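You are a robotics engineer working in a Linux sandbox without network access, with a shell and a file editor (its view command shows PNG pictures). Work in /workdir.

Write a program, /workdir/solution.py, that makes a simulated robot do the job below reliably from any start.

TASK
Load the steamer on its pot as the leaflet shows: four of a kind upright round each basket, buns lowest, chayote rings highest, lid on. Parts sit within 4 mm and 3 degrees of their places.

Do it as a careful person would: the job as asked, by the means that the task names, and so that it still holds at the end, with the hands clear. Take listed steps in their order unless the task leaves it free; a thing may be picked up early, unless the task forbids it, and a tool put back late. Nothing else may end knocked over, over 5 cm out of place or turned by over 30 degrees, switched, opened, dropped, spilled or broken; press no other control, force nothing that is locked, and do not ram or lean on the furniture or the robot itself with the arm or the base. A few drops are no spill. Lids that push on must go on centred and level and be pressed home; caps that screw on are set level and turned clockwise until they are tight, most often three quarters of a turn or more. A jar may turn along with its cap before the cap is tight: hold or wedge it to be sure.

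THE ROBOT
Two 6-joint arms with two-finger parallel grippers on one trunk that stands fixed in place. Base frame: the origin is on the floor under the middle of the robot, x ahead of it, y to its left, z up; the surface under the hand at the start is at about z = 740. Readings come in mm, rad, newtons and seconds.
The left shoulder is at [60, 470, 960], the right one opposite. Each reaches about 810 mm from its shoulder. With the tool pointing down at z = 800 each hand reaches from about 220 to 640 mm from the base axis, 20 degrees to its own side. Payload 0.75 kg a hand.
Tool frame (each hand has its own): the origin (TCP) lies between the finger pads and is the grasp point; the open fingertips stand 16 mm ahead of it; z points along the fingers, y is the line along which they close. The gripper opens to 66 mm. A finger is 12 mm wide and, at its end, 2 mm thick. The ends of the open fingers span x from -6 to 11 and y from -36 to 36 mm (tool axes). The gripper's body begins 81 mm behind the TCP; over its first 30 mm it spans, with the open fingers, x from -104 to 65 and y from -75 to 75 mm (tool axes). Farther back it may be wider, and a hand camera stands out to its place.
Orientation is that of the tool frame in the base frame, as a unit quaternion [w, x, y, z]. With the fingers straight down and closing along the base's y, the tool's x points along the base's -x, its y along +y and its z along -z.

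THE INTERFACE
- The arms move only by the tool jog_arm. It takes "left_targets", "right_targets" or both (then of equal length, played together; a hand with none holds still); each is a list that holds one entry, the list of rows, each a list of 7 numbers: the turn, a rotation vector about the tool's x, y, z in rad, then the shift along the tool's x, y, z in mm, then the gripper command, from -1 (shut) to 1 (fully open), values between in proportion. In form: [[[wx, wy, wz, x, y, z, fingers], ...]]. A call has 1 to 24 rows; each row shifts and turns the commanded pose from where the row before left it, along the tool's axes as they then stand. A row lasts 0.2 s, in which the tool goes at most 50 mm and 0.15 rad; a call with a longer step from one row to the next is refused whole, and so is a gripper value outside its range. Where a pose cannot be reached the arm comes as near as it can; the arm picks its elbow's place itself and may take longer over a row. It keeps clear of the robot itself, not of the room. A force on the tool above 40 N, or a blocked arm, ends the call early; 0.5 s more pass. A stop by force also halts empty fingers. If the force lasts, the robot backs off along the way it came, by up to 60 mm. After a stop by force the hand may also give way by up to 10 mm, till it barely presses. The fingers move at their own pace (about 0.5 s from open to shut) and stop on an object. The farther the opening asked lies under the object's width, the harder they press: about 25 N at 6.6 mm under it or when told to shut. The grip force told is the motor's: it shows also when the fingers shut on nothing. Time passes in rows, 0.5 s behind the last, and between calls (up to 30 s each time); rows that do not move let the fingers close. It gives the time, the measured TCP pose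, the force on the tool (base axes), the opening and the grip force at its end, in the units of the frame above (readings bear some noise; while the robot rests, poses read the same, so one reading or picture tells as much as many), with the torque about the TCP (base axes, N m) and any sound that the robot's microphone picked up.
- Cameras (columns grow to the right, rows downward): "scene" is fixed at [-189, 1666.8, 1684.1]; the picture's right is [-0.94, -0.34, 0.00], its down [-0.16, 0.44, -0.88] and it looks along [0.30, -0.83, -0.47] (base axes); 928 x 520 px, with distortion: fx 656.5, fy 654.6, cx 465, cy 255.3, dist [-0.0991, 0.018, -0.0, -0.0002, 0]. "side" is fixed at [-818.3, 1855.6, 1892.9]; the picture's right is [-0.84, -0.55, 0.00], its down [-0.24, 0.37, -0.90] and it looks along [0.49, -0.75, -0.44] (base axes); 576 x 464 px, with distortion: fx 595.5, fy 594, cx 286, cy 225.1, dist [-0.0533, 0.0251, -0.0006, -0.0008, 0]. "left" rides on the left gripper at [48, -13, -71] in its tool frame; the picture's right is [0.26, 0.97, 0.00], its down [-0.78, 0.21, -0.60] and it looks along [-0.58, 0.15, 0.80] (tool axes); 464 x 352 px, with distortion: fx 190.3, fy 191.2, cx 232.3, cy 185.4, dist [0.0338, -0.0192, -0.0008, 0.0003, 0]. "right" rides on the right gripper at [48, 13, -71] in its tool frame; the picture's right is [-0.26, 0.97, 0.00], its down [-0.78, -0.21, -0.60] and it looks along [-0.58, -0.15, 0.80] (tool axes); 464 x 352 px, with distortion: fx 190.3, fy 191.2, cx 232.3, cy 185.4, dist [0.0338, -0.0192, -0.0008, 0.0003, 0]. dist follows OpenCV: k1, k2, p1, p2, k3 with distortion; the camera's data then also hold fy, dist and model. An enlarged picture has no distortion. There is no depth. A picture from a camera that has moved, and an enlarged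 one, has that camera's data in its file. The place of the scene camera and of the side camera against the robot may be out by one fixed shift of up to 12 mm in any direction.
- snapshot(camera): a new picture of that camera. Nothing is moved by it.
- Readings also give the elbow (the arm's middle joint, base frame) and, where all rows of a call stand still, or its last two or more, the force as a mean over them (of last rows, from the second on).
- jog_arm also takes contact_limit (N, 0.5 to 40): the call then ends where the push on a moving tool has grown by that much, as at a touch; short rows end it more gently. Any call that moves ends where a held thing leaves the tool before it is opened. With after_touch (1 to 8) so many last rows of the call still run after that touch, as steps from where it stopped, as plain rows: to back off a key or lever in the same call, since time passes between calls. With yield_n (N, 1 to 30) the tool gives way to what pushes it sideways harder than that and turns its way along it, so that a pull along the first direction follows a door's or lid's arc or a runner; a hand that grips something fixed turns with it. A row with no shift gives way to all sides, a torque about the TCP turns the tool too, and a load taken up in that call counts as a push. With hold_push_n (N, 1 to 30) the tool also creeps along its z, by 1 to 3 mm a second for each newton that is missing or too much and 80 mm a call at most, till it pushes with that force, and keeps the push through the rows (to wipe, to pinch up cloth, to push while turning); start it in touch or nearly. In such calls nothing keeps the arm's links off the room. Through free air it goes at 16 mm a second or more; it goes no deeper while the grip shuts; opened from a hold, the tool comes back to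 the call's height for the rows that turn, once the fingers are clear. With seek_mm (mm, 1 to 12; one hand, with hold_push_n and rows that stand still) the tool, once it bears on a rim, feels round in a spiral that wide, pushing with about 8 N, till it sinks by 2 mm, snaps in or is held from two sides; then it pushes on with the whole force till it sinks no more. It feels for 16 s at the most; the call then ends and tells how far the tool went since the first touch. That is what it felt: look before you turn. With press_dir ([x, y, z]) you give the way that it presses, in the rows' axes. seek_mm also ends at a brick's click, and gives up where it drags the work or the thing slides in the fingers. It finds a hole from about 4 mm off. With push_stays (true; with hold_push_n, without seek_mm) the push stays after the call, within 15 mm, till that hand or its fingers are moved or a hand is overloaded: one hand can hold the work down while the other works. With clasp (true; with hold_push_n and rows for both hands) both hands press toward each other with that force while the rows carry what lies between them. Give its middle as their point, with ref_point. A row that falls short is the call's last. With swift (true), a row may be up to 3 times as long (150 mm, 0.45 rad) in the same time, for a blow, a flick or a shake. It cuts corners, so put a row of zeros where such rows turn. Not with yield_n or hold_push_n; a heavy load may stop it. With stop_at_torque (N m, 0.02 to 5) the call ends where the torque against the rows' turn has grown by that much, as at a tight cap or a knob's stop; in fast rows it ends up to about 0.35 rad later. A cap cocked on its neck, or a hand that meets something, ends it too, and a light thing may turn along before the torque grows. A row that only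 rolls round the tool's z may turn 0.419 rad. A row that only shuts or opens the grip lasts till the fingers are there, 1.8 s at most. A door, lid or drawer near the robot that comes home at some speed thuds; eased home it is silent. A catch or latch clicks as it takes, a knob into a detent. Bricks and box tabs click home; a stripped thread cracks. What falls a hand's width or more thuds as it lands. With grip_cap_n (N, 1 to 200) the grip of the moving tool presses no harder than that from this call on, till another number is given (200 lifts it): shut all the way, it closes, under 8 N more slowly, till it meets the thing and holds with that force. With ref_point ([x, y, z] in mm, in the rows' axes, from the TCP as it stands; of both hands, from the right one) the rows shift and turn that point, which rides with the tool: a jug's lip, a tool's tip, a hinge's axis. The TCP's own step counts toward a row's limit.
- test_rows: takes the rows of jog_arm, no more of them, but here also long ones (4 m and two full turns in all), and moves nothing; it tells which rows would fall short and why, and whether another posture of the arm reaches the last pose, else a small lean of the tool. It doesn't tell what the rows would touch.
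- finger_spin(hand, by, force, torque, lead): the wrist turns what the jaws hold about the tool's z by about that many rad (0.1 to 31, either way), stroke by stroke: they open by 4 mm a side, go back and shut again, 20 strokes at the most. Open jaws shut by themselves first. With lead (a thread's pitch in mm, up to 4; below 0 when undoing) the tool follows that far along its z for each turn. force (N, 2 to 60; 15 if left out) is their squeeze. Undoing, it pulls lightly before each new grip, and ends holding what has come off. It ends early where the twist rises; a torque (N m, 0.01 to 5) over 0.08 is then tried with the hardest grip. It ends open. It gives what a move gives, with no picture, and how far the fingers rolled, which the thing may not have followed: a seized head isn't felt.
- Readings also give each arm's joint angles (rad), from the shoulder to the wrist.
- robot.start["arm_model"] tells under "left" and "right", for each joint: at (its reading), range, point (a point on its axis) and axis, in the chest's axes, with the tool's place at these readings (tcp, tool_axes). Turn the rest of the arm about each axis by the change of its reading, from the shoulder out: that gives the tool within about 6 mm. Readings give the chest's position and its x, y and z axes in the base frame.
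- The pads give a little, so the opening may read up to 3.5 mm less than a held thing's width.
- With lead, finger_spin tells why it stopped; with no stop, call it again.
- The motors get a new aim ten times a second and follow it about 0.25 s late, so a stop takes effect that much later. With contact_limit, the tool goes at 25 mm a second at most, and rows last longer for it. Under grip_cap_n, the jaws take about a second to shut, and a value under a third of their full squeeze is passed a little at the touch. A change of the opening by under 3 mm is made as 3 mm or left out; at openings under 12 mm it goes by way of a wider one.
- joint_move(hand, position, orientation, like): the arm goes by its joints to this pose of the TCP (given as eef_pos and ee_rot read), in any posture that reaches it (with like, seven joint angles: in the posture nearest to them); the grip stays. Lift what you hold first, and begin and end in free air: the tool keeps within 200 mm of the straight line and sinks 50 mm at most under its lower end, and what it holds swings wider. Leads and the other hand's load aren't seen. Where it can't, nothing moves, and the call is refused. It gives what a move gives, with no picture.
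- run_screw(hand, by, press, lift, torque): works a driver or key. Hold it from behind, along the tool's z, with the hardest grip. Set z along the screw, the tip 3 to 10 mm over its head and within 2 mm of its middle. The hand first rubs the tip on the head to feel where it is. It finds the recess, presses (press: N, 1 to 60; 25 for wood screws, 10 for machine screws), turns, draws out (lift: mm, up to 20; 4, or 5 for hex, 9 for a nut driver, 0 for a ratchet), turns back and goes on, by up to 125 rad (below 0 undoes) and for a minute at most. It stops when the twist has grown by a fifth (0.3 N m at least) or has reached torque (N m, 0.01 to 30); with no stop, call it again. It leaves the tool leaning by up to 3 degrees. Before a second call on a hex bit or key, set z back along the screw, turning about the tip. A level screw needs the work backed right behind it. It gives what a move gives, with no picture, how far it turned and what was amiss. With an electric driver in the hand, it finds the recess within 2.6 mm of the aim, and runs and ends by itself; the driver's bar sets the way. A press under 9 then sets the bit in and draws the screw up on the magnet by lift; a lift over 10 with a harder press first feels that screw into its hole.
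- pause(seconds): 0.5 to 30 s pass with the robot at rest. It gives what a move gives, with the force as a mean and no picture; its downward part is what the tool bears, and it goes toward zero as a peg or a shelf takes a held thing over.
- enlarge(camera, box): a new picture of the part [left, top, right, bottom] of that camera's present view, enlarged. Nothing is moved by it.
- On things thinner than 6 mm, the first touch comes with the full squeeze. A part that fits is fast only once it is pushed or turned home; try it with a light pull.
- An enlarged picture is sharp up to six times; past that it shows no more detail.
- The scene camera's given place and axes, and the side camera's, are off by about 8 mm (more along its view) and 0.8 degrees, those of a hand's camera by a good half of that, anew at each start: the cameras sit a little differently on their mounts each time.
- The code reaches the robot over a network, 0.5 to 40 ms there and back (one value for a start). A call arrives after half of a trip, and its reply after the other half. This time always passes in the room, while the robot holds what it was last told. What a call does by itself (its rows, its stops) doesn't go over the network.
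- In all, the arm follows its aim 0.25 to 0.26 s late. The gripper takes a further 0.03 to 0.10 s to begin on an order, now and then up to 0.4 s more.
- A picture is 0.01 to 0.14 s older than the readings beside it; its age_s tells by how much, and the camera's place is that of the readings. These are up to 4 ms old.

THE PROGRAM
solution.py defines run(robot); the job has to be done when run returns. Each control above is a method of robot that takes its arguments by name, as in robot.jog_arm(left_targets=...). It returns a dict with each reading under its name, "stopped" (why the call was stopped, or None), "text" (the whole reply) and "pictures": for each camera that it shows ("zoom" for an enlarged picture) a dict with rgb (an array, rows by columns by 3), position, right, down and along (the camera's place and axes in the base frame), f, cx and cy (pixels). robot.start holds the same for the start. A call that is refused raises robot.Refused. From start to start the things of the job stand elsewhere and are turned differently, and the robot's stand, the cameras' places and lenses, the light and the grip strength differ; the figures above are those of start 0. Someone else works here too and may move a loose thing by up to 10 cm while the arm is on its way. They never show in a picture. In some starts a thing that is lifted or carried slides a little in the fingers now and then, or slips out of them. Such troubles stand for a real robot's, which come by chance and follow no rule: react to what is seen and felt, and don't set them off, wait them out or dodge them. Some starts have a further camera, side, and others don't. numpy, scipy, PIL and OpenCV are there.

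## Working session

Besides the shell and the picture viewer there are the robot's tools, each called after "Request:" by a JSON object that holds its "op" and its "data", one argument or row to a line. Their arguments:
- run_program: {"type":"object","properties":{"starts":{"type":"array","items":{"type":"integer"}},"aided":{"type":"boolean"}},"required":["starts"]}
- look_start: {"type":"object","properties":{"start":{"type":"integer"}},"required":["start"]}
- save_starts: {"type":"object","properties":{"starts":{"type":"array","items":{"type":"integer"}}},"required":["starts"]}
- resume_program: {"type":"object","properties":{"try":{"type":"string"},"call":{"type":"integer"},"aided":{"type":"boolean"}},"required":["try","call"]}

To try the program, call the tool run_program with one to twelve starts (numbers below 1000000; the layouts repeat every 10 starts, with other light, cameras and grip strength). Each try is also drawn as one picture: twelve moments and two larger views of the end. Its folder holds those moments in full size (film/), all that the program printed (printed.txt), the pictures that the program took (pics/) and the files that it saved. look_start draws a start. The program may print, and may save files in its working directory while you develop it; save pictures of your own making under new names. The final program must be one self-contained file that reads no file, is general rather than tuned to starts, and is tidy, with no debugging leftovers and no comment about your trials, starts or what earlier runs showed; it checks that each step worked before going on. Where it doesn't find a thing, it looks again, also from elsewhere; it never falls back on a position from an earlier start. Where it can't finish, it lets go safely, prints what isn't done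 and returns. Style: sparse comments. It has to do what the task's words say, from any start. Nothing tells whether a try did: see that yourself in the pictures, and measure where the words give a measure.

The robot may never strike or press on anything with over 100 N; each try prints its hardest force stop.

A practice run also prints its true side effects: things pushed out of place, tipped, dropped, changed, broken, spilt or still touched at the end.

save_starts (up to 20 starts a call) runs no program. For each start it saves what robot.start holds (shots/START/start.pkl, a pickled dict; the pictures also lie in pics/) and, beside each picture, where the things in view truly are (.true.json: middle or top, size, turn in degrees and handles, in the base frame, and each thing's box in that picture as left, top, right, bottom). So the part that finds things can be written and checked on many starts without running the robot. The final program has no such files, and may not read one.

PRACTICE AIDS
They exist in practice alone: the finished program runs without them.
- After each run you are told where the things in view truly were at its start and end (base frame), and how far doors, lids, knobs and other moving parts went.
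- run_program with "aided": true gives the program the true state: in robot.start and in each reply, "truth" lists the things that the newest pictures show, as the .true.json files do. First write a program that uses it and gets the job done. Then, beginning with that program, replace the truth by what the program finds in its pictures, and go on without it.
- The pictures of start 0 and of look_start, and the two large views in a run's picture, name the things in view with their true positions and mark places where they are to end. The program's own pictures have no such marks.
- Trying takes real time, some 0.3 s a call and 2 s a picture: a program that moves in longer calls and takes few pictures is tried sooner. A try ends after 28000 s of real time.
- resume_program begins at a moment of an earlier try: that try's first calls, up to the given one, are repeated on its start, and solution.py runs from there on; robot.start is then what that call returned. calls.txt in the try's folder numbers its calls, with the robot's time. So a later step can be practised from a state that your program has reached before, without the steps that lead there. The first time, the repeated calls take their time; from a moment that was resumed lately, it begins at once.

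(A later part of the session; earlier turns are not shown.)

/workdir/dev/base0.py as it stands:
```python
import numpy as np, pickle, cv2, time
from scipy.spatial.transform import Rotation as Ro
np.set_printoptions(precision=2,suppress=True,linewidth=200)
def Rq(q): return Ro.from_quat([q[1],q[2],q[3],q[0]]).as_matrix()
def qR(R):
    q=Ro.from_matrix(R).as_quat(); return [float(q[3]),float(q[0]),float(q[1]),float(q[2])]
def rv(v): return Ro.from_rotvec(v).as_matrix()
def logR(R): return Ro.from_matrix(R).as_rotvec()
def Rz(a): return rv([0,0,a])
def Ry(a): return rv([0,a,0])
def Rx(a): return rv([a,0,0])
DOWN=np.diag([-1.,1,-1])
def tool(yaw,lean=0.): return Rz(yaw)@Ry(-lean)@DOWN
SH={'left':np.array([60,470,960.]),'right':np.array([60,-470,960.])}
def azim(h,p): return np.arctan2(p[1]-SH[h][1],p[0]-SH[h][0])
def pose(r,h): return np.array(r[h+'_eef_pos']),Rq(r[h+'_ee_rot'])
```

```bash
cd /workdir; head -56 runs/006_start0/printed.txt | cut -c1-135
```

```text
jm 1.5 [447.5 122.1 893. ] [-0.06  1.13 -0.18] [-1.4  0.5  1.6] [ 731.  667.    0. 1127.    0. 1368.    3.] None 65.9
pause 3.1 [448.  121.7 893. ] [-0.03  0.87 -0.22] [0.  0.2 2.1] [ 731.  667.    0. 1127.    0. 1365.    2.] None 65.9
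pause 4.6 [448.  121.7 893. ] [-0.03  0.87 -0.22] [ 0.1 -0.2  0. ] [ 731.  667.    0. 1127.    0. 1365.    2.] None 65.9
zero 5.3 [448.  121.7 893. ] [-0.03  0.87 -0.22] [0.8 0.1 1.5] [ 731.  667.    0. 1127.    0. 1365.    2.] None 65.9
zero 6.1 [448.  121.7 893. ] [-0.03  0.87 -0.22] [-0.8 -0.9  1.6] [ 731.  667.    0. 1127.    0. 1365.    2.] None 65.9
zero 6.8 [448.  121.7 893. ] [-0.03  0.87 -0.22] [-0.2 -0.7  1.2] [ 731.  667.    0. 1127.    0. 1365.    2.] None 65.9
ax2 -2 7.6 [447.8 121.8 893. ] [ 0.01  0.98 -0.22] [0.5 0.9 1. ] [ 731.  667.    0. 1127.    0. 1365.    2.] None 65.9
ax2 -2 8.3 [447.1 122.4 893. ] [-0.02  1.23 -0.18] [-0.6 -0.2  0.7] [ 731.  667.    0. 1127.    0. 1370.    2.] None 65.9
ax2 -2 9.1 [446.4 123.5 893.1] [-0.    1.6  -0.07] [-3.9  3.6 -0.9] [ 731.  665.    0. 1127.    0. 1375.    2.] None 65.9
ax2 -2 9.8 [446.1 123.3 895.1] [ 0.04  1.7  -0.07] [-4.   3.5 -0.2] [ 731.  665.    0. 1122.    0. 1384.    2.] None 65.9
ax2 -2 10.5 [446.1 123.3 896.3] [ 0.08  1.81 -0.07] [-5.4  3.5 -1.3] [ 731.  665.    0. 1119.    0. 1389.    2.] None 65.9
ax2 -2 11.3 [446.2 123.5 897.3] [ 0.01  1.96 -0.07] [-3.6  2.8 -0.4] [ 731.  665.    0. 1115.    0. 1395.    2.] None 65.9
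ax2 -2 12.0 [446.2 123.5 898.6] [ 0.01  1.96 -0.07] [-4.6  3.  -1.3] [ 731.  665.    0. 1112.    0. 1400.    2.] None 65.9
ax2 -2 12.8 [445.8 123.8 899. ] [-0.05  2.11 -0.07] [-3.   2.6 -1.4] [ 731.  665.    0. 1110.    0. 1403.    2.] None 65.9
ax2 2 13.5 [445.9 123.7 899. ] [ 0.01  1.96 -0.07] [-1.6  0.3 -1. ] [ 731.  665.    0. 1110.    0. 1403.    2.] None 65.9
ax2 2 14.2 [446.7 123.  898.9] [-0.03  1.85 -0.18] [-1.4  0.7 -0.6] [ 731.  665.    0. 1110.    0. 1398.    2.] None 65.9
ax2 2 15.0 [447.4 122.4 898.8] [-0.04  1.49 -0.07] [-1.8  1.   0.4] [ 731.  665.    0. 1110.    0. 1395.    2.] None 65.9
ax2 2 15.7 [448.4 121.7 898.9] [-0.02  1.23 -0.07] [ 1.6 -2.1  0.7] [ 731.  665.    0. 1108.    0. 1389.    2.] None 65.9
ax2 2 16.5 [449.  121.  898.7] [-0.03  0.87 -0.07] [ 0.2 -0.5  1.4] [ 731.  665.    0. 1108.    0. 1384.    2.] None 65.9
ax2 2 17.2 [449.  121.  897.5] [ 0.07  0.83 -0.07] [ 0.9 -1.7  1.3] [ 731.  667.    0. 1114.    0. 1377.    2.] None 65.9
ax2 2 18.0 [448.8 121.2 895.2] [-0.03  0.87 -0.07] [ 1.8 -1.7  0.9] [ 731.  667.    0. 1121.    0. 1370.    2.] None 65.9
ax2 2 18.7 [448.9 121.1 894.2] [ 0.07  0.83 -0.07] [ 0.8 -1.   2.3] [ 731.  667.    0. 1124.    0. 1365.    2.] None 65.9
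ax0 -2 19.4 [448.  121.8 890.8] [-0.02  1.23 -0.07] [-4.8  4.7 -0.9] [ 731.  672.    0. 1126.    0. 1367.    2.] None 65.9
ax0 -2 20.2 [449.3 121.1 890.2] [ 0.02  1.34 -0.07] [-5.3  5.5  0. ] [ 731.  679.    0. 1114.    0. 1374.    2.] None 65.9
ax0 -2 20.9 [450.8 119.6 889.5] [ 0.02  1.34 -0.07] [-6.1  5.3  0. ] [ 731.  689.    0. 1096.    0. 1381.    0.] None 65.9
ax0 -2 21.7 [452.2 118.2 889.8] [ 0.02  1.34 -0.07] [-6.   3.8 -0.2] [ 731.  698.    0. 1082.    0. 1386.    0.] None 65.9
ax0 -2 22.4 [453.7 117.2 889. ] [ 0.02  1.34 -0.07] [-6.3  5.1  0. ] [ 731.  705.    0. 1070.    0. 1393.    0.] None 65.9
ax0 -2 23.2 [454.7 115.9 888.7] [ 0.02  1.34 -0.07] [-6.4  5.2 -1.3] [ 731.  712.    0. 1058.    0. 1396.    0.] None 65.9
ax0 -2 23.9 [457.  113.9 889.3] [ 0.02  1.34 -0.07] [-5.8  4.7 -1.2] [ 731.  724.    0. 1033.    0. 1408.    0.] None 65.9
ax0 -2 24.6 [458.7 112.9 889.2] [ 0.02  1.34 -0.07] [-5.7  5.5 -1.3] [ 731.  733.    0. 1019.    0. 1415.    0.] None 65.9
ax0 2 25.4 [459.1 112.2 887.9] [-0.02  1.23 -0.07] [ 1.9 -2.6  0.3] [ 731.  735.    0. 1019.    0. 1408.    0.] None 65.9
ax0 2 26.1 [456.9 114.1 882.6] [ 0.08  1.81 -0.07] [ 5.5 -4.4 -0.2] [ 731.  737.    0. 1037.    0. 1401.    0.] None 65.9
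ax0 2 26.9 [455.1 115.6 879.1] [ 0.03  2.32 -0.07] [ 7.  -6.5 -0.1] [ 731.  737.    0. 1049.    0. 1398.    0.] None 65.9
ax0 2 27.6 [453.4 117.2 879.1] [ 0.03  2.32 -0.07] [ 6.4 -5.9 -0.8] [ 731.  726.    0. 1065.    0. 1389.    0.] None 65.9
ax0 2 28.4 [452.3 118.1 879.4] [ 0.03  2.32 -0.07] [ 6.5 -6.  -0.9] [ 731.  721.    0. 1077.    0. 1386.    0.] None 65.9
ax0 2 29.1 [450.9 119.2 879.2] [-0.01  2.21 -0.07] [ 5.7 -6.7 -0.8] [ 731.  714.    0. 1091.    0. 1379.    2.] None 65.9
ax0 2 29.8 [449.4 120.7 880.5] [-0.01  2.21 -0.07] [ 6.1 -5.6 -0.8] [ 731.  702.    0. 1107.    0. 1372.    2.] None 65.9
ax0 2 30.6 [447.7 122.1 880.3] [-0.01  2.21 -0.07] [ 6.3 -5.9 -1.3] [ 731.  693.    0. 1122.    0. 1365.    2.] None 65.9
ax1 -2 31.3 [447.2 122.5 879.9] [ 0.03  2.32 -0.07] [ 2.7 -2.  -1.7] [ 731.  693.    0. 1126.    0. 1363.    2.] None 65.9
ax1 -2 32.1 [447.3 122.4 880. ] [-0.01  2.21 -0.07] [ 6.3 -5.5 -0.7] [ 731.  693.    0. 1126.    0. 1363.    2.] None 65.9
ax1 -2 32.8 [446.1 121.2 880.2] [-0.01  2.21 -0.07] [ 5.9 -3.9 -1.1] [ 735.  693.    0. 1126.    0. 1365.    3.] None 65.9
ax1 -2 33.5 [445.2 119.8 880.1] [-0.01  2.21 -0.07] [ 5.4 -5.7 -0.2] [ 738.  693.    0. 1124.    0. 1365.    7.] None 65.9
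ax1 -2 34.3 [443.2 117.9 880.2] [-0.01  2.21  0.04] [ 5.9 -5.  -1.4] [ 744.  691.    0. 1126.    0. 1365.   12.] None 65.9
ax1 -2 35.0 [441.4 116.3 880.3] [-0.01  2.21  0.04] [ 2.1 -2.7 -1.5] [ 747.  691.    0. 1126.    0. 1365.   16.] None 65.9
ax1 -2 35.8 [441.  115.5 880.2] [-0.01  2.21  0.04] [ 3.8 -4.1 -1.5] [ 749.  693.    0. 1126.    0. 1365.   17.] None 65.9
ax1 -2 36.5 [439.4 113.9 880.1] [-0.01  2.21  0.04] [ 6.1 -5.  -1.3] [ 754.  693.    0. 1124.    0. 1365.   23.] None 65.9
ax1 2 37.2 [439.3 113.9 880.1] [-0.01  2.21  0.04] [ 2.8 -3.7 -0.6] [ 754.  693.    0. 1126.    0. 1365.   23.] None 65.9
ax1 2 38.0 [439.3 114.  880.1] [-0.12  2.25  0.04] [ 4.8 -3.8 -1.3] [ 754.  691.    0. 1126.    0. 1365.   23.] None 65.9
ax1 2 38.7 [439.4 114.  880.1] [-0.01  2.21  0.04] [ 6.  -5.4 -0.5] [ 754.  691.    0. 1126.    0. 1365.   21.] None 65.9
ax1 2 39.5 [439.3 114.1 880.1] [0.03 2.32 0.19] [ 1.9 -2.5 -2.1] [ 754.  691.    0. 1126.    0. 1365.   17.] None 65.9
ax1 2 40.2 [441.4 116.2 880. ] [0.03 2.32 0.19] [ 2.3 -2.1 -1.2] [ 749.  691.    0. 1126.    0. 1363.   12.] None 65.9
ax1 2 41.0 [442.4 117.4 880.2] [0.03 2.32 0.19] [ 3.9 -4.8 -0.3] [ 745.  691.    0. 1126.    0. 1363.   10.] None 65.9
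ax1 2 41.7 [443.6 118.6 880.1] [0.03 2.32 0.08] [ 3.9 -3.8 -0.5] [ 742.  691.    0. 1127.    0. 1363.    7.] None 65.9
ax1 2 42.5 [445.4 120.9 879.9] [0.03 2.32 0.08] [ 1.2 -2.7 -2.2] [ 737.  691.    0. 1127.    0. 1363.    2.] None 65.9
pause 44.0 [445.4 121.  879.9] [0.03 2.32 0.08] [ 2.3 -2.2 -1.3] [ 737.  691.    0. 1127.    0. 1363.    2.] None 65.9
z 40 45.3 [446.6 119.8 855.8] [-0.01  0.62  0.19] [ 1.9 -1.3  1.7] [ 737.  703.    0. 1190.    0. 1260.    2.] None 65.9
```

```bash
cd /workdir; cat > dev/kin0.py <<'E'
UP=np.array([60.,0,300]);FORE=300.;HAND=200.
SG={'left':np.array([-1,1,1,-1,1,-1.]),'right':np.ones(6)}
def joints(r,h): 
    q=np.array(r[h+'_joint angles']); return q[[0,1,3,4,5,6]]*SG[h]
def fk(h,q,full=False):
    R1=Rz(q[0]);R2=R1@Ry(q[1]);e=SH[h]+R2@UP
    R3=R2@Ry(q[2]);w=e+R3@[0,0,FORE]
    R4=R3@Rz(q[3]);R5=R4@Ry(q[4]);R6=R5@Rz(q[5])
    p=w+R6@[0,0,HAND]
    if full:
        return p,R6,np.array([SH[h],SH[h],e,w,w,w]),np.array([[0,0,1],R1[:,1],R1[:,1],R3[:,2],R4[:,1],R5[:,2]])
    return p,R6
def ik(h,p,R):
    w=np.asarray(p)-HAND*R[:,2]-SH[h]
    q0=np.arctan2(w[1],w[0]);d=np.hypot(w[0],w[1]);L=np.linalg.norm(w);U=np.linalg.norm(UP);a0=np.arctan2(UP[0],UP[2])
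    c=(L*L-U*U-FORE**2)/(2*U*FORE)
    if c>1: return None
    b=np.arccos(c)
    q1=np.arctan2(d,w[2])-np.arctan2(FORE*np.sin(b),U+FORE*np.cos(b))-a0;q2=b+a0
    M=(Rz(q0)@Ry(q1+q2)).T@R
    q4=np.arccos(np.clip(M[2,2],-1,1));q3=np.arctan2(M[1,2],M[0,2]);q5=np.arctan2(M[2,1],-M[2,0])
    return np.array([q0,q1,q2,q3,q4,q5])
E
cat dev/base0.py dev/kin0.py > /tmp/t.py; cat >> /tmp/t.py <<'E'
for s in range(8):
    r=pickle.load(open(f'shots/{s}/start.pkl','rb'))
    for h in SH:
        q=joints(r,h);p,R=fk(h,q);P,RR=pose(r,h)
        m=r['arm_model'][h];pt=np.array(m['point'])
        print(s,h,p-P,np.degrees(logR(R.T@RR)),(ik(h,P,RR)-q)*1000,np.linalg.norm(pt[3]-pt[1]),np.linalg.norm(pt[5]-pt[3]),np.linalg.norm(pt[5]-m['tcp']),pt[1])
E
python3 /tmp/t.py
```

```text
0 left [-0.01 -0.7  -0.74] [ 0.02 -0.09 -0.02] [ 0.22 -3.09  2.25  1.24 -0.25  0.13] 305.89615885133304 299.9558300816972 199.75697734997897 [ 60. 470.   0.]
0 right [ 0.67  0.33 -0.2 ] [ 0.04 -0.03 -0.01] [ 1.23 -2.11  1.98 -0.79  0.39  0.89] 305.8036134515091 299.9656813703861 199.73730247502593 [  60. -470.    0.]
1 left [-0.14 -0.65 -0.02] [ 0.07 -0.12 -0.07] [ 0.4  -3.73  5.56  1.34 -3.93 -0.68] 305.8790283755982 300.04196373174204 199.7653873923108 [ 60. 470.   0.]
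1 right [-0.34  0.42 -0.62] [-0.   -0.05  0.06] [-0.96 -0.59 -1.28 -0.75  1.26 -0.05] 305.87008680157004 299.8973657770271 199.74891739381218 [  60. -470.    0.]
2 left [ 0.38 -0.13 -0.41] [ 0.02 -0.07 -0.06] [-0.78 -2.13  2.01  0.72 -0.89 -1.76] 305.82185991194285 299.9695151177866 199.76461148061233 [ 60. 470.   0.]
2 right [ 0.04  0.56 -0.06] [ 0.07 -0.03  0.06] [-0.4  -1.07  1.17 -1.23  0.28  0.64] 305.84291719770135 299.99423327790817 199.74891739381218 [  60. -470.    0.]
3 left [ 0.5  -0.45  0.06] [-0.02 -0.03  0.06] [-0.52 -2.45  4.19  0.58 -1.74  0.41] 305.87600428931984 299.896065329307 199.76668891484385 [ 60. 470.   0.]
3 right [ 0.04  0.71 -0.81] [-0.01 -0.05  0.1 ] [-0.8  -2.23  0.27 -0.56  1.26  0.87] 305.90331805980793 299.938993797072 199.7361759922323 [  60. -470.    0.]
4 left [-0.09 -0.63 -0.28] [ 0.01 -0.01 -0.11] [ 1.28 -1.53  1.21 -0.03 -0.   -0.72] 305.8911244217459 300.032831536817 199.75472459994532 [ 60. 470.   0.]
4 right [0.22 0.49 0.04] [0.09 0.09 0.06] [-0.37 -0.3   0.63  0.14  1.88  0.63] 305.8707406732458 299.9720486978745 199.75867941093324 [  60. -470.    0.]
5 left [ 0.29 -0.33 -0.5 ] [-0.09 -0.01  0.  ] [-0.51 -0.89 -0.23  1.07  2.3  -0.47] 305.8277619837676 299.97748248826946 199.75650177153182 [ 60. 470.   0.]
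5 right [ 0.3  -0.04 -0.19] [-0.02  0.06  0.11] [ 0.13 -0.36 -0.2   0.85  1.13  2.07] 305.80513403146125 299.9985499964958 199.73970561708558 [  60. -470.    0.]
6 left [-0.08 -0.53 -0.05] [-0.08 -0.07  0.03] [-0.09 -1.46  2.26  1.86 -0.14  0.88] 305.84584352251704 299.97716579766535 199.76320982603377 [ 60. 470.   0.]
6 right [ 0.12  0.74 -0.23] [-0.03 -0.03 -0.  ] [-1.91 -1.84  1.34  0.14 -0.21 -1.91] 305.8711003020717 300.06897540398944 199.74426149454206 [  60. -470.    0.]
7 left [ 0.19 -0.38  0.42] [-0.11  0.02  0.07] [-0.22 -0.13  1.61  0.94  0.17  0.88] 305.8619786766574 299.94714534397554 199.75472459994532 [ 60. 470.   0.]
7 right [ 0.32 -0.16 -0.46] [-0.06 -0.1   0.05] [ 1.19 -1.66  0.77 -0.7  -1.01  2.14] 305.88986580140244 300.01754948669253 199.75452435426837 [  60. -470.    0.]
```

```bash
cd /workdir; sed -i 's/UP=np.array(\[60.,0,300\]);FORE=300.;HAND=200./UP=np.array([59.55,0,300]);FORE=300.;HAND=199.75/' dev/kin0.py
cat dev/base0.py dev/kin0.py > solution.py; cat >> solution.py <<'E'
def run(robot):
    rng=np.random.default_rng(int(robot.start['left_eef_pos'][0]*10))
    log=[]
    def strip(r): return {k:v for k,v in r.items() if k not in('text',)}
    for h in ('right','left'):
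        s=1 if h=='left' else -1
        def samp():
            while 1:
                p=np.array([rng.uniform(250,560),s*rng.uniform(60,480),rng.uniform(850,1020) if h=='right' else rng.uniform(880,1020)])
                R=tool(azim(h,p)+rng.uniform(-.8,.8),rng.uniform(-.3,.6))
                q=ik(h,p,R)
                if q is not None and q[2]>.45 and 0.5<q[4]<2.05 and abs(q[3])<1: return q
        q=samp();p,R=fk(h,q)
        r=robot.joint_move(hand=h,position=list(p),orientation=qR(R))
        def go(q0,q1):
            p0,R0=fk(h,q0);p1,R1=fk(h,q1)
            n=int(np.clip(np.ceil(max(np.linalg.norm(p1-p0)/30,np.abs(q1-q0).max()/.08)),1,24))
            rows=[]
            for k in range(1,n+1):
                p1,R1=fk(h,q0+(q1-q0)*k/n)
                rows.append([*map(float,logR(R0.T@R1)),*map(float,R0.T@(p1-p0)),1.]);p0,R0=p1,R1
            return robot.jog_arm(**{h+'_targets':[rows]})
        for i in range(22):
            for j in range(3):
                if j==0: q1=samp()
                else:
                    while 1:
                        q1=q+rng.uniform(-1,1,6)*np.array([.03,.05,.06,.05,.06,.06])
                        if fk(h,q1)[0][2]>(845 if h=='right' else 875): break
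                r=go(q,q1);q=q1
                e=dict(h=h,qc=q,r=strip(r),j=j)
                if j==0: e['r2']=strip(robot.pause(seconds=0.5))
                if j!=1: e['pic']=strip(robot.snapshot(camera=h))
                log.append(e)
        p=np.array([330,s*450,1080]);robot.joint_move(hand=h,position=list(map(float,p)),orientation=qR(tool(0)))
    pickle.dump(log,open('log.pkl','wb'))
E
```

```text
(no output)
```

Request:
{"op": "run_program", "data": {
  "starts": [0,11,24,35],
  "aided": true
}}

```text
start 0: the program ran to its end; ended at 256 s after 268 calls; force stops 0; side effects: none; picture: runs/007_start0/film.png
truly, at the start (base frame, mm): small steamer pot middle [466.0, 77.0, 775.0], turned -11.0 degrees; small bamboo basket middle [334.0, 336.0, 778.0], turned -91.0 degrees; white bun middle [497.0, -170.0, 765.0], turned -8.0 degrees; white bun middle [281.0, -222.0, 765.0], turned 173.0 degrees; white bun middle [612.0, -219.0, 755.0], turned 43.0 degrees; white bun middle [439.0, -378.0, 765.0], turned 111.0 degrees; small bamboo basket middle [500.0, 333.0, 778.0], turned -66.0 degrees; yellow pork dumpling middle [570.0, -282.0, 766.0], turned 102.0 degrees; yellow pork dumpling middle [488.0, -292.0, 766.0], turned 87.0 degrees; yellow pork dumpling middle [351.0, -378.0, 766.0], turned 96.0 degrees; yellow pork dumpling middle [536.0, -364.0, 766.0], turned -62.0 degrees; small bamboo basket middle [336.0, 502.0, 778.0], turned -41.0 degrees; stuffed chayote ring middle [464.0, -73.0, 763.0], turned 30.0 degrees; stuffed chayote ring middle [284.0, -98.0, 763.0], turned -69.0 degrees; stuffed chayote ring middle [343.0, -181.0, 763.0], turned -39.0 degrees; stuffed chayote ring middle [278.0, -407.0, 758.0], turned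 35.0 degrees
truly, at the end (base frame, mm): small steamer pot middle [466.0, 77.0, 775.0], turned -11.0 degrees; small bamboo basket middle [334.0, 336.0, 778.0], turned -91.0 degrees; white bun middle [497.0, -170.0, 765.0], turned -8.0 degrees; white bun middle [281.0, -222.0, 765.0], turned 173.0 degrees; white bun middle [612.0, -219.0, 755.0], turned 43.0 degrees; white bun middle [439.0, -378.0, 765.0], turned 111.0 degrees; small bamboo basket middle [500.0, 333.0, 778.0], turned -66.0 degrees; yellow pork dumpling middle [570.0, -282.0, 766.0], turned 102.0 degrees; yellow pork dumpling middle [488.0, -292.0, 766.0], turned 87.0 degrees; yellow pork dumpling middle [351.0, -378.0, 766.0], turned 96.0 degrees; yellow pork dumpling middle [536.0, -364.0, 766.0], turned -62.0 degrees; small bamboo basket middle [336.0, 502.0, 778.0], turned -41.0 degrees; stuffed chayote ring middle [464.0, -73.0, 763.0], turned 30.0 degrees; stuffed chayote ring middle [284.0, -98.0, 763.0], turned -69.0 degrees; stuffed chayote ring middle [343.0, -181.0, 763.0], turned -39.0 degrees; stuffed chayote ring middle [278.0, -407.0, 758.0], turned 35.0 degrees

start 11: the program ran to its end; ended at 241 s after 268 calls; force stops 0; side effects: none; picture: runs/007_start11/film.png
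truly, at the start (base frame, mm): small steamer pot middle [481.0, 23.0, 775.0], turned -91.0 degrees; small bamboo basket middle [341.0, 272.0, 778.0], turned -95.0 degrees; white bun middle [285.0, -293.0, 765.0], turned 163.0 degrees; white bun middle [329.0, -111.0, 765.0], turned -103.0 degrees; white bun middle [367.0, -305.0, 765.0], turned -165.0 degrees; white bun middle [374.0, -429.0, 765.0], turned 20.0 degrees; small bamboo basket middle [506.0, 259.0, 778.0], turned -70.0 degrees; yellow pork dumpling middle [580.0, -348.0, 766.0], turned 34.0 degrees; yellow pork dumpling middle [447.0, -401.0, 766.0], turned 78.0 degrees; yellow pork dumpling middle [566.0, -262.0, 766.0], turned -92.0 degrees; yellow pork dumpling middle [512.0, -226.0, 766.0], turned -78.0 degrees; small bamboo basket middle [354.0, 437.0, 778.0], turned -45.0 degrees; stuffed chayote ring middle [417.0, -164.0, 763.0], turned -110.0 degrees; stuffed chayote ring middle [342.0, -367.0, 763.0], turned 104.0 degrees; stuffed chayote ring middle [260.0, -379.0, 759.0], turned 135.0 degrees; stuffed chayote ring middle [558.0, -148.0, 763.0], turned 55.0 degrees
truly, at the end (base frame, mm): small steamer pot middle [481.0, 23.0, 775.0], turned -91.0 degrees; small bamboo basket middle [341.0, 272.0, 778.0], turned -95.0 degrees; white bun middle [285.0, -293.0, 765.0], turned 163.0 degrees; white bun middle [329.0, -111.0, 765.0], turned -103.0 degrees; white bun middle [367.0, -305.0, 765.0], turned -165.0 degrees; white bun middle [374.0, -429.0, 765.0], turned 20.0 degrees; small bamboo basket middle [506.0, 259.0, 778.0], turned -70.0 degrees; yellow pork dumpling middle [580.0, -348.0, 766.0], turned 34.0 degrees; yellow pork dumpling middle [447.0, -401.0, 766.0], turned 78.0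 degrees; yellow pork dumpling middle [566.0, -262.0, 766.0], turned -92.0 degrees; yellow pork dumpling middle [512.0, -226.0, 766.0], turned -78.0 degrees; small bamboo basket middle [354.0, 437.0, 778.0], turned -45.0 degrees; stuffed chayote ring middle [417.0, -164.0, 763.0], turned -110.0 degrees; stuffed chayote ring middle [342.0, -367.0, 763.0], turned 104.0 degrees; stuffed chayote ring middle [260.0, -379.0, 759.0], turned 135.0 degrees; stuffed chayote ring middle [558.0, -148.0, 763.0], turned 55.0 degrees

start 24: the program ran to its end; ended at 247 s after 268 calls; force stops 0; side effects: none; picture: runs/007_start24/film.png
truly, at the start (base frame, mm): small steamer pot middle [481.0, 135.0, 775.0], turned 76.0 degrees; small bamboo basket middle [351.0, 384.0, 778.0], turned -92.0 degrees; white bun middle [292.0, -116.0, 765.0], turned 166.0 degrees; white bun middle [281.0, -46.0, 765.0], turned -158.0 degrees; white bun middle [323.0, -175.0, 765.0], turned 37.0 degrees; white bun middle [630.0, -95.0, 753.0], turned 115.0 degrees; small bamboo basket middle [517.0, 379.0, 778.0], turned -67.0 degrees; yellow pork dumpling middle [447.0, -21.0, 766.0], turned 92.0 degrees; yellow pork dumpling middle [284.0, -252.0, 766.0], turned 152.0 degrees; yellow pork dumpling middle [497.0, -375.0, 755.0], turned -174.0 degrees; yellow pork dumpling middle [523.0, -165.0, 766.0], turned 77.0 degrees; small bamboo basket middle [356.0, 550.0, 778.0], turned -42.0 degrees; stuffed chayote ring middle [420.0, -105.0, 763.0], turned 104.0 degrees; stuffed chayote ring middle [355.0, -291.0, 763.0], turned -93.0 degrees; stuffed chayote ring middle [610.0, -216.0, 753.0], turned 74.0 degrees; stuffed chayote ring middle [425.0, -176.0, 763.0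], turned 172.0 degrees
truly, at the end (base frame, mm): small steamer pot middle [481.0, 135.0, 775.0], turned 76.0 degrees; small bamboo basket middle [351.0, 384.0, 778.0], turned -92.0 degrees; white bun middle [379.0, -136.0, 765.0], turned 177.0 degrees; white bun middle [281.0, -46.0, 765.0], turned -158.0 degrees; white bun middle [323.0, -175.0, 765.0], turned 37.0 degrees; white bun middle [630.0, -95.0, 753.0], turned 115.0 degrees; small bamboo basket middle [517.0, 379.0, 778.0], turned -67.0 degrees; yellow pork dumpling middle [447.0, -21.0, 766.0], turned 92.0 degrees; yellow pork dumpling middle [284.0, -252.0, 766.0], turned 152.0 degrees; yellow pork dumpling middle [497.0, -375.0, 755.0], turned -174.0 degrees; yellow pork dumpling middle [523.0, -165.0, 766.0], turned 77.0 degrees; small bamboo basket middle [356.0, 550.0, 778.0], turned -42.0 degrees; stuffed chayote ring middle [420.0, -105.0, 763.0], turned 104.0 degrees; stuffed chayote ring middle [355.0, -291.0, 763.0], turned -93.0 degrees; stuffed chayote ring middle [610.0, -216.0, 753.0], turned 74.0 degrees; stuffed chayote ring middle [425.0, -176.0, 763.0], turned 172.0 degrees

start 35: the program ran to its end; ended at 252 s after 268 calls; force stops 0; side effects: none; picture: runs/007_start35/film.png
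truly, at the start (base frame, mm): small steamer pot middle [493.0, 39.0, 775.0], turned -173.0 degrees; small bamboo basket middle [398.0, 280.0, 778.0], turned -91.0 degrees; white bun middle [507.0, -159.0, 765.0], turned -1.0 degrees; white bun middle [326.0, -461.0, 755.0], turned -33.0 degrees; white bun middle [623.0, -200.0, 765.0], turned 142.0 degrees; white bun middle [457.0, -429.0, 765.0], turned -151.0 degrees; small bamboo basket middle [564.0, 276.0, 778.0], turned -66.0 degrees; yellow pork dumpling middle [345.0, -343.0, 766.0], turned -171.0 degrees; yellow pork dumpling middle [466.0, -371.0, 766.0], turned 128.0 degrees; yellow pork dumpling middle [332.0, -76.0, 755.0], turned -9.0 degrees; yellow pork dumpling middle [324.0, -280.0, 766.0], turned -169.0 degrees; small bamboo basket middle [402.0, 446.0, 778.0], turned -41.0 degrees; stuffed chayote ring middle [675.0, -264.0, 757.0], turned 91.0 degrees; stuffed chayote ring middle [345.0, -163.0, 763.0], turned 108.0 degrees; stuffed chayote ring middle [617.0, -424.0, 763.0], turned 95.0 degrees; stuffed chayote ring middle [585.0, -307.0, 763.0], turned -19.0 degrees
truly, at the end (base frame, mm): small steamer pot middle [493.0, 39.0, 775.0], turned -173.0 degrees; small bamboo basket middle [398.0, 280.0, 778.0], turned -91.0 degrees; white bun middle [507.0, -159.0, 765.0], turned -1.0 degrees; white bun middle [326.0, -461.0, 755.0], turned -33.0 degrees; white bun middle [623.0, -200.0, 765.0], turned 142.0 degrees; white bun middle [457.0, -429.0, 765.0], turned -151.0 degrees; small bamboo basket middle [564.0, 276.0, 778.0], turned -66.0 degrees; yellow pork dumpling middle [345.0, -343.0, 766.0], turned -171.0 degrees; yellow pork dumpling middle [466.0, -371.0, 766.0], turned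 128.0 degrees; yellow pork dumpling middle [332.0, -76.0, 755.0], turned -9.0 degrees; yellow pork dumpling middle [324.0, -280.0, 766.0], turned -169.0 degrees; small bamboo basket middle [402.0, 446.0, 778.0], turned -41.0 degrees; stuffed chayote ring middle [675.0, -264.0, 757.0], turned 91.0 degrees; stuffed chayote ring middle [345.0, -163.0, 763.0], turned 108.0 degrees; stuffed chayote ring middle [617.0, -424.0, 763.0], turned 95.0 degrees; stuffed chayote ring middle [585.0, -307.0, 763.0], turned -19.0 degrees
```

```bash
cd /workdir; python3 -c "import matplotlib; print(matplotlib.__version__)"; python3 -c "import torch" ; python3 -c "import sklearn"; python3 -c "import numba"; which gcc; cat dev/base0.py dev/kin0.py > /tmp/lib.py; cat > dev/an1.py <<'E'
exec(open('/tmp/lib.py').read())
L=pickle.load(open('runs/007_start0/log.pkl','rb'))
print(L[0]['pic']['truth'] if 'truth' in L[0]['pic'] else L[0]['pic'].keys())
def grav(h,q):
    a1=q[1]+.196;a2=q[1]+q[2];p,R,pts,ax=fk(h,q,True)
    z=R[:,2];g=np.array([0,0,-1.])
    return np.array([np.sin(a1),np.sin(a2),np.cross(z,g)@ax[1],np.cross(z,g)@ax[3],np.cross(z,g)@ax[4],np.cross(R[:,0],g)@ax[4],np.cross(R[:,0],g)@ax[3],np.cross(R[:,0],g)@ax[5]])
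for s in (0,11,24,35):
  L=pickle.load(open(f'runs/007_start{s}/log.pkl','rb'))
  for h in SH:
    E=[e for e in L if e['h']==h]
    qc=np.array([e['qc'] for e in E]);q=np.array([joints(e.get('r2',e['r']),h) for e in E])
    G=np.array([grav(h,x) for x in q])
    d=(q-qc)[1:]*1000;mv=np.diff(q,axis=0)*1000;G=G[1:]
    out=[]
    for j in range(6):
        m=np.abs(mv[:,j])>6
        cols={0:[],1:[0,1,2],2:[1,2],3:[3,6],4:[4,5],5:[7]}[j]
        A=np.c_[np.ones(len(d)),-np.sign(mv[:,j]),G[:,cols]]
        c=np.linalg.lstsq(A[m],d[m,j],rcond=None)[0]
        out.append(f'J{j} {np.round(c,1)} sd {np.std((A@c-d[:,j])[m]):.1f}')
    print(s,h,' | '.join(out))
E
python3 dev/an1.py | cut -c1-900
```

```text
[{'name': 'small steamer pot', 'centre': [466.0, 77.0, 775.0], 'size': [213.0, 154.0, 70.0], 'yaw': -11.0, 'tilt': 0, 'foot_top_z': [740.0, 810.0]}, {'name': 'small bamboo basket', 'centre': [334.0, 336.0, 778.0], 'size': [150.0, 150.0, 56.0], 'yaw': -91.0, 'tilt': 0, 'foot_top_z': [750.0, 806.0]}, {'name': 'white bun', 'centre': [497.0, -170.0, 765.0], 'size': [35.0, 33.0, 30.0], 'yaw': -8.0, 'tilt': 0, 'foot_top_z': [750.0, 780.0]}, {'name': 'white bun', 'centre': [281.0, -222.0, 765.0], 'size': [35.0, 33.0, 30.0], 'yaw': 173.0, 'tilt': 0, 'foot_top_z': [750.0, 780.0]}, {'name': 'white bun', 'centre': [612.0, -219.0, 755.0], 'size': [35.0, 33.0, 30.0], 'yaw': 43.0, 'tilt': 0, 'foot_top_z': [740.0, 770.0]}, {'name': 'white bun', 'centre': [439.0, -378.0, 765.0], 'size': [35.0, 33.0, 30.0], 'yaw': 111.0, 'tilt': 0, 'foot_top_z': [750.0, 780.0]}, {'name': 'small bamboo basket', 'centre': 
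0 left J0 [-0.   5.6] sd 3.2 | J1 [-12.9   9.2  10.3  24.4  -1.9] sd 4.2 | J2 [-0.1  8.5 11.8  1.5] sd 5.2 | J3 [ 1.1  1.7 12.4 -1.1] sd 2.9 | J4 [-3.   1.6  7.  -4.3] sd 3.7 | J5 [ 0.3  4.4 31.3] sd 4.2
0 right J0 [0.7 4.3] sd 2.3 | J1 [ 1.3 11.1 15.6  7.9 -2.1] sd 5.5 | J2 [-20.2   6.7  33.2  -5.7] sd 9.6 | J3 [-1.   2.5 17.  -1.6] sd 3.0 | J4 [-0.9  3.1 10.7 -3.6] sd 6.2 | J5 [ -0.5   5.6 -34.4] sd 3.8
11 left J0 [-0.1  4.2] sd 2.6 | J1 [-5.3  9.9 15.9 16.8  1.3] sd 3.4 | J2 [-7.   8.3 16.3  2.3] sd 4.1 | J3 [-0.8  2.3 15.2 -2.3] sd 2.8 | J4 [5.  1.9 6.1 4.9] sd 3.8 | J5 [ 0.8  6.7 -3.1] sd 3.7
11 right J0 [-1.5  2.7] sd 3.5 | J1 [ 2.1 11.6 16.1  5.3  3.4] sd 4.9 | J2 [10.1  7.5  0.1  1.5] sd 6.5 | J3 [-0.   2.4 12.5 -1.8] sd 3.3 | J4 [2.8 1.6 5.8 2. ] sd 4.6 | J5 [ -1.2   5.8 -11.9] sd 5.1
24 left J0 [-1.6  5.5] sd 3.2 | J1 [-6.6 10.5 17.  16.   1.1] sd 3.7 | J2 [ 17.9   8.4 -11.3   4.1] sd 4.4 | J3 [ 1.5  2.4 12.5 -1. ] sd 2.9 | J4 [-1.8  2.5  3.2 -6.7] sd 4.3 | J5 [-0.3  5.8 32.7] sd 3.8
24 right J0 [0.1 3.4] sd 2.5 | J1 [-4.2 10.4 12.1 15.8  0.8] sd 2.9 | J2 [ 5.3  8.6  6.  -2.5] sd 3.5 | J3 [-0.3  3.2  8.2  0.5] sd 2.6 | J4 [3.7 1.7 7.3 4.8] sd 3.7 | J5 [ -0.2   3.9 -29.7] sd 4.2
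35 left J0 [2.2 4. ] sd 2.9 | J1 [ 8.3  9.7  9.6  1.9 -4.2] sd 3.9 | J2 [-2.8  9.9 17.1  8.1] sd 4.9 | J3 [-1.3  2.8  9.5 -2.2] sd 2.7 | J4 [-7.4  1.9  4.9 -6.5] sd 4.3 | J5 [ 3.5  5.6 15.6] sd 4.3
35 right J0 [-3.   5.1] sd 5.1 | J1 [15.9 10.4 13.8 -6.2  0.7] sd 5.2 | J2 [-8.7  9.8 21.7 -6.6] sd 7.2 | J3 [ 0.7  1.9 11.  -2.5] sd 2.7 | J4 [-8.8  2.  19.1 -9.4] sd 5.2 | J5 [-2.7  5.6  8.2] sd 5.4Traceback (most recent call last):
  File "<string>", line 1, in <module>
    import matplotlib; print(matplotlib.__version__)
    ^^^^^^^^^^^^^^^^^
ModuleNotFoundError: No module named 'matplotlib'
Traceback (most recent call last):
  File "<string>", line 1, in <module>
    import torch
ModuleNotFoundError: No module named 'torch'
Traceback (most recent call last):
  File "<string>", line 1, in <module>
    import sklearn
ModuleNotFoundError: No module named 'sklearn'
Traceback (most recent call last):
  File "<string>", line 1, in <module>
    import numba
ModuleNotFoundError: No module named 'numba'
which: no gcc in (/usr/local/sbin:/usr/local/bin:/usr/sbin:/usr/bin:/sbin:/bin)
```

```bash
cd /workdir; cat > dev/truepose.py <<'E'
from scipy.optimize import least_squares
def proj(pic,B,c,P):
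    X=(P-c)@B.T;x=X[...,0]/X[...,2];y=X[...,1]/X[...,2]
    if 'dist' in pic:
        k1,k2,p1,p2,k3=pic['dist'];r2=x*x+y*y;f=1+k1*r2+k2*r2*r2
        x,y=x*f+2*p1*x*y+p2*(r2+2*x*x),y*f+p1*(r2+2*y*y)+2*p2*x*y
    return np.stack([pic['f']*x+pic['cx'],pic.get('fy',pic['f'])*y+pic['cy']],-1)
TH=np.linspace(0,2*np.pi,48,endpoint=False)
def shape(t):
    c=np.array(t['centre']);n=t['name']
    def ring(r,z): return c+np.c_[r*np.cos(TH),r*np.sin(TH),0*TH+z]
    if 'basket' in n: return np.r_[ring(75,28),ring(75,-28)]
    if 'dumpling' in n: return np.r_[ring(15,-16),ring(15.5,11),ring(2,16)]
    if 'chayote' in n: return np.r_[ring(16,-13.5),ring(17,9),ring(2,13.5)]
    if 'bun' in n: return np.r_[ring(14,-15),ring(17,-9),ring(16,0),ring(11,7),ring(3,15)]
def truepose(pic,truth):
    B0=np.array([pic['right'],pic['down'],pic['along']]);c0=np.array(pic['position'])
    H,W=pic['rgb'].shape[:2]
    T=[t for t in truth if 'box' in t and t['tilt']==0 and 'pot' not in t['name'] and t['box'][0]>0 and t['box'][1]>0 and t['box'][2]<W and t['box'][3]<H]
    if len(T)<3: return None
    S=[shape(t) for t in T];bx=np.array([t['box'] for t in T],float)
    def res(x):
        B=B0@rv(x[:3]).T;o=[]
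        for s in S:
            u=proj(pic,B,c0+x[3:],s);o.append([*u.min(0),*u.max(0)])
        d=np.array(o)-bx
        return np.r_[(d[:,:2]+d[:,2:]).ravel()/2,.2*(d[:,:2]-d[:,2:]).ravel()]
    r=least_squares(res,np.zeros(6),loss='soft_l1',f_scale=.7,x_scale=[.01]*3+[3]*3)
    cov=np.linalg.inv(r.jac.T@r.jac)*.4**2
    return rv(r.x[:3])@B0.T,c0+r.x[3:],r.x,np.sqrt(np.mean(r.fun**2)),len(T),np.sqrt(np.diag(cov))
E
cat dev/truepose.py >> /tmp/lib.py; cat > dev/an2.py <<'E'
exec(open('/tmp/lib.py').read())
L=pickle.load(open('runs/007_start0/log.pkl','rb'))
for e in L[:66]:
    if 'pic' not in e: continue
    h=e['h'];pic=e['pic']['pictures'][h];o=truepose(pic,e['pic']['truth'])
    if o is None: continue
    p,R=pose(e.get('r2',e['r']),h)
    dR=rv(o[2][:3]);dt=o[1]+dR@(p-pic['position'])-p
    q=joints(e['r'],h);Ra=Rz(q[0]).T
    print(e['j'],q,'rot',np.degrees(Ra@o[2][:3]),'tcp',np.round(Ra@dt,1),'rms %.2f'%o[3],o[4],np.round(o[5][3:].max(),1))
E
python3 dev/an2.py
```

```text
(no output)
```

```bash
cd /workdir; cat > /tmp/a.py <<'E'
exec(open('/tmp/lib.py').read())
L=pickle.load(open('runs/007_start0/log.pkl','rb'))
print(L[0]['pic'].keys(), [sum('box' in t for t in e['pic']['truth']) for e in L if 'pic' in e])
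E
python3 /tmp/a.py; ls runs/007_start0/pics | head -12
```

```text
dict_keys(['stopped', 'taken', 'truth', 'pictures']) [0, 0, 0, 0, 0, 0, 0, 0, 0, 0, 0, 0, 0, 0, 0, 0, 0, 0, 0, 0, 0, 0, 0, 0, 0, 0, 0, 0, 0, 0, 0, 0, 0, 0, 0, 0, 0, 0, 0, 0, 0, 0, 0, 0, 0, 0, 0, 0, 0, 0, 0, 0, 0, 0, 0, 0, 0, 0, 0, 0, 0, 0, 0, 0, 0, 0, 0, 0, 0, 0, 0, 0, 0, 0, 0, 0, 0, 0, 0, 0, 0, 0, 0, 0, 0, 0, 0, 0]
000_left.json
000_left.png
000_right.json
000_right.png
000_scene.json
000_scene.png
000_side.json
000_side.png
005_right.json
005_right.png
008_right.json
008_right.png
```

```bash
cd /workdir; cat > /tmp/a.py <<'E'
exec(open('/tmp/lib.py').read())
rows=[]
for s in (0,11,24,35):
    L=pickle.load(open(f'runs/007_start{s}/log.pkl','rb'))
    P=[e['pic']['pictures'][e['h']]['rgb'] for e in L if 'pic' in e]
    rows.append(np.hstack([P[i] for i in (2,20,46,60)]))
cv2.imwrite('v/a.png',np.vstack(rows)[...,::-1])
E
python3 /tmp/a.py
```

```text
(no output)
```

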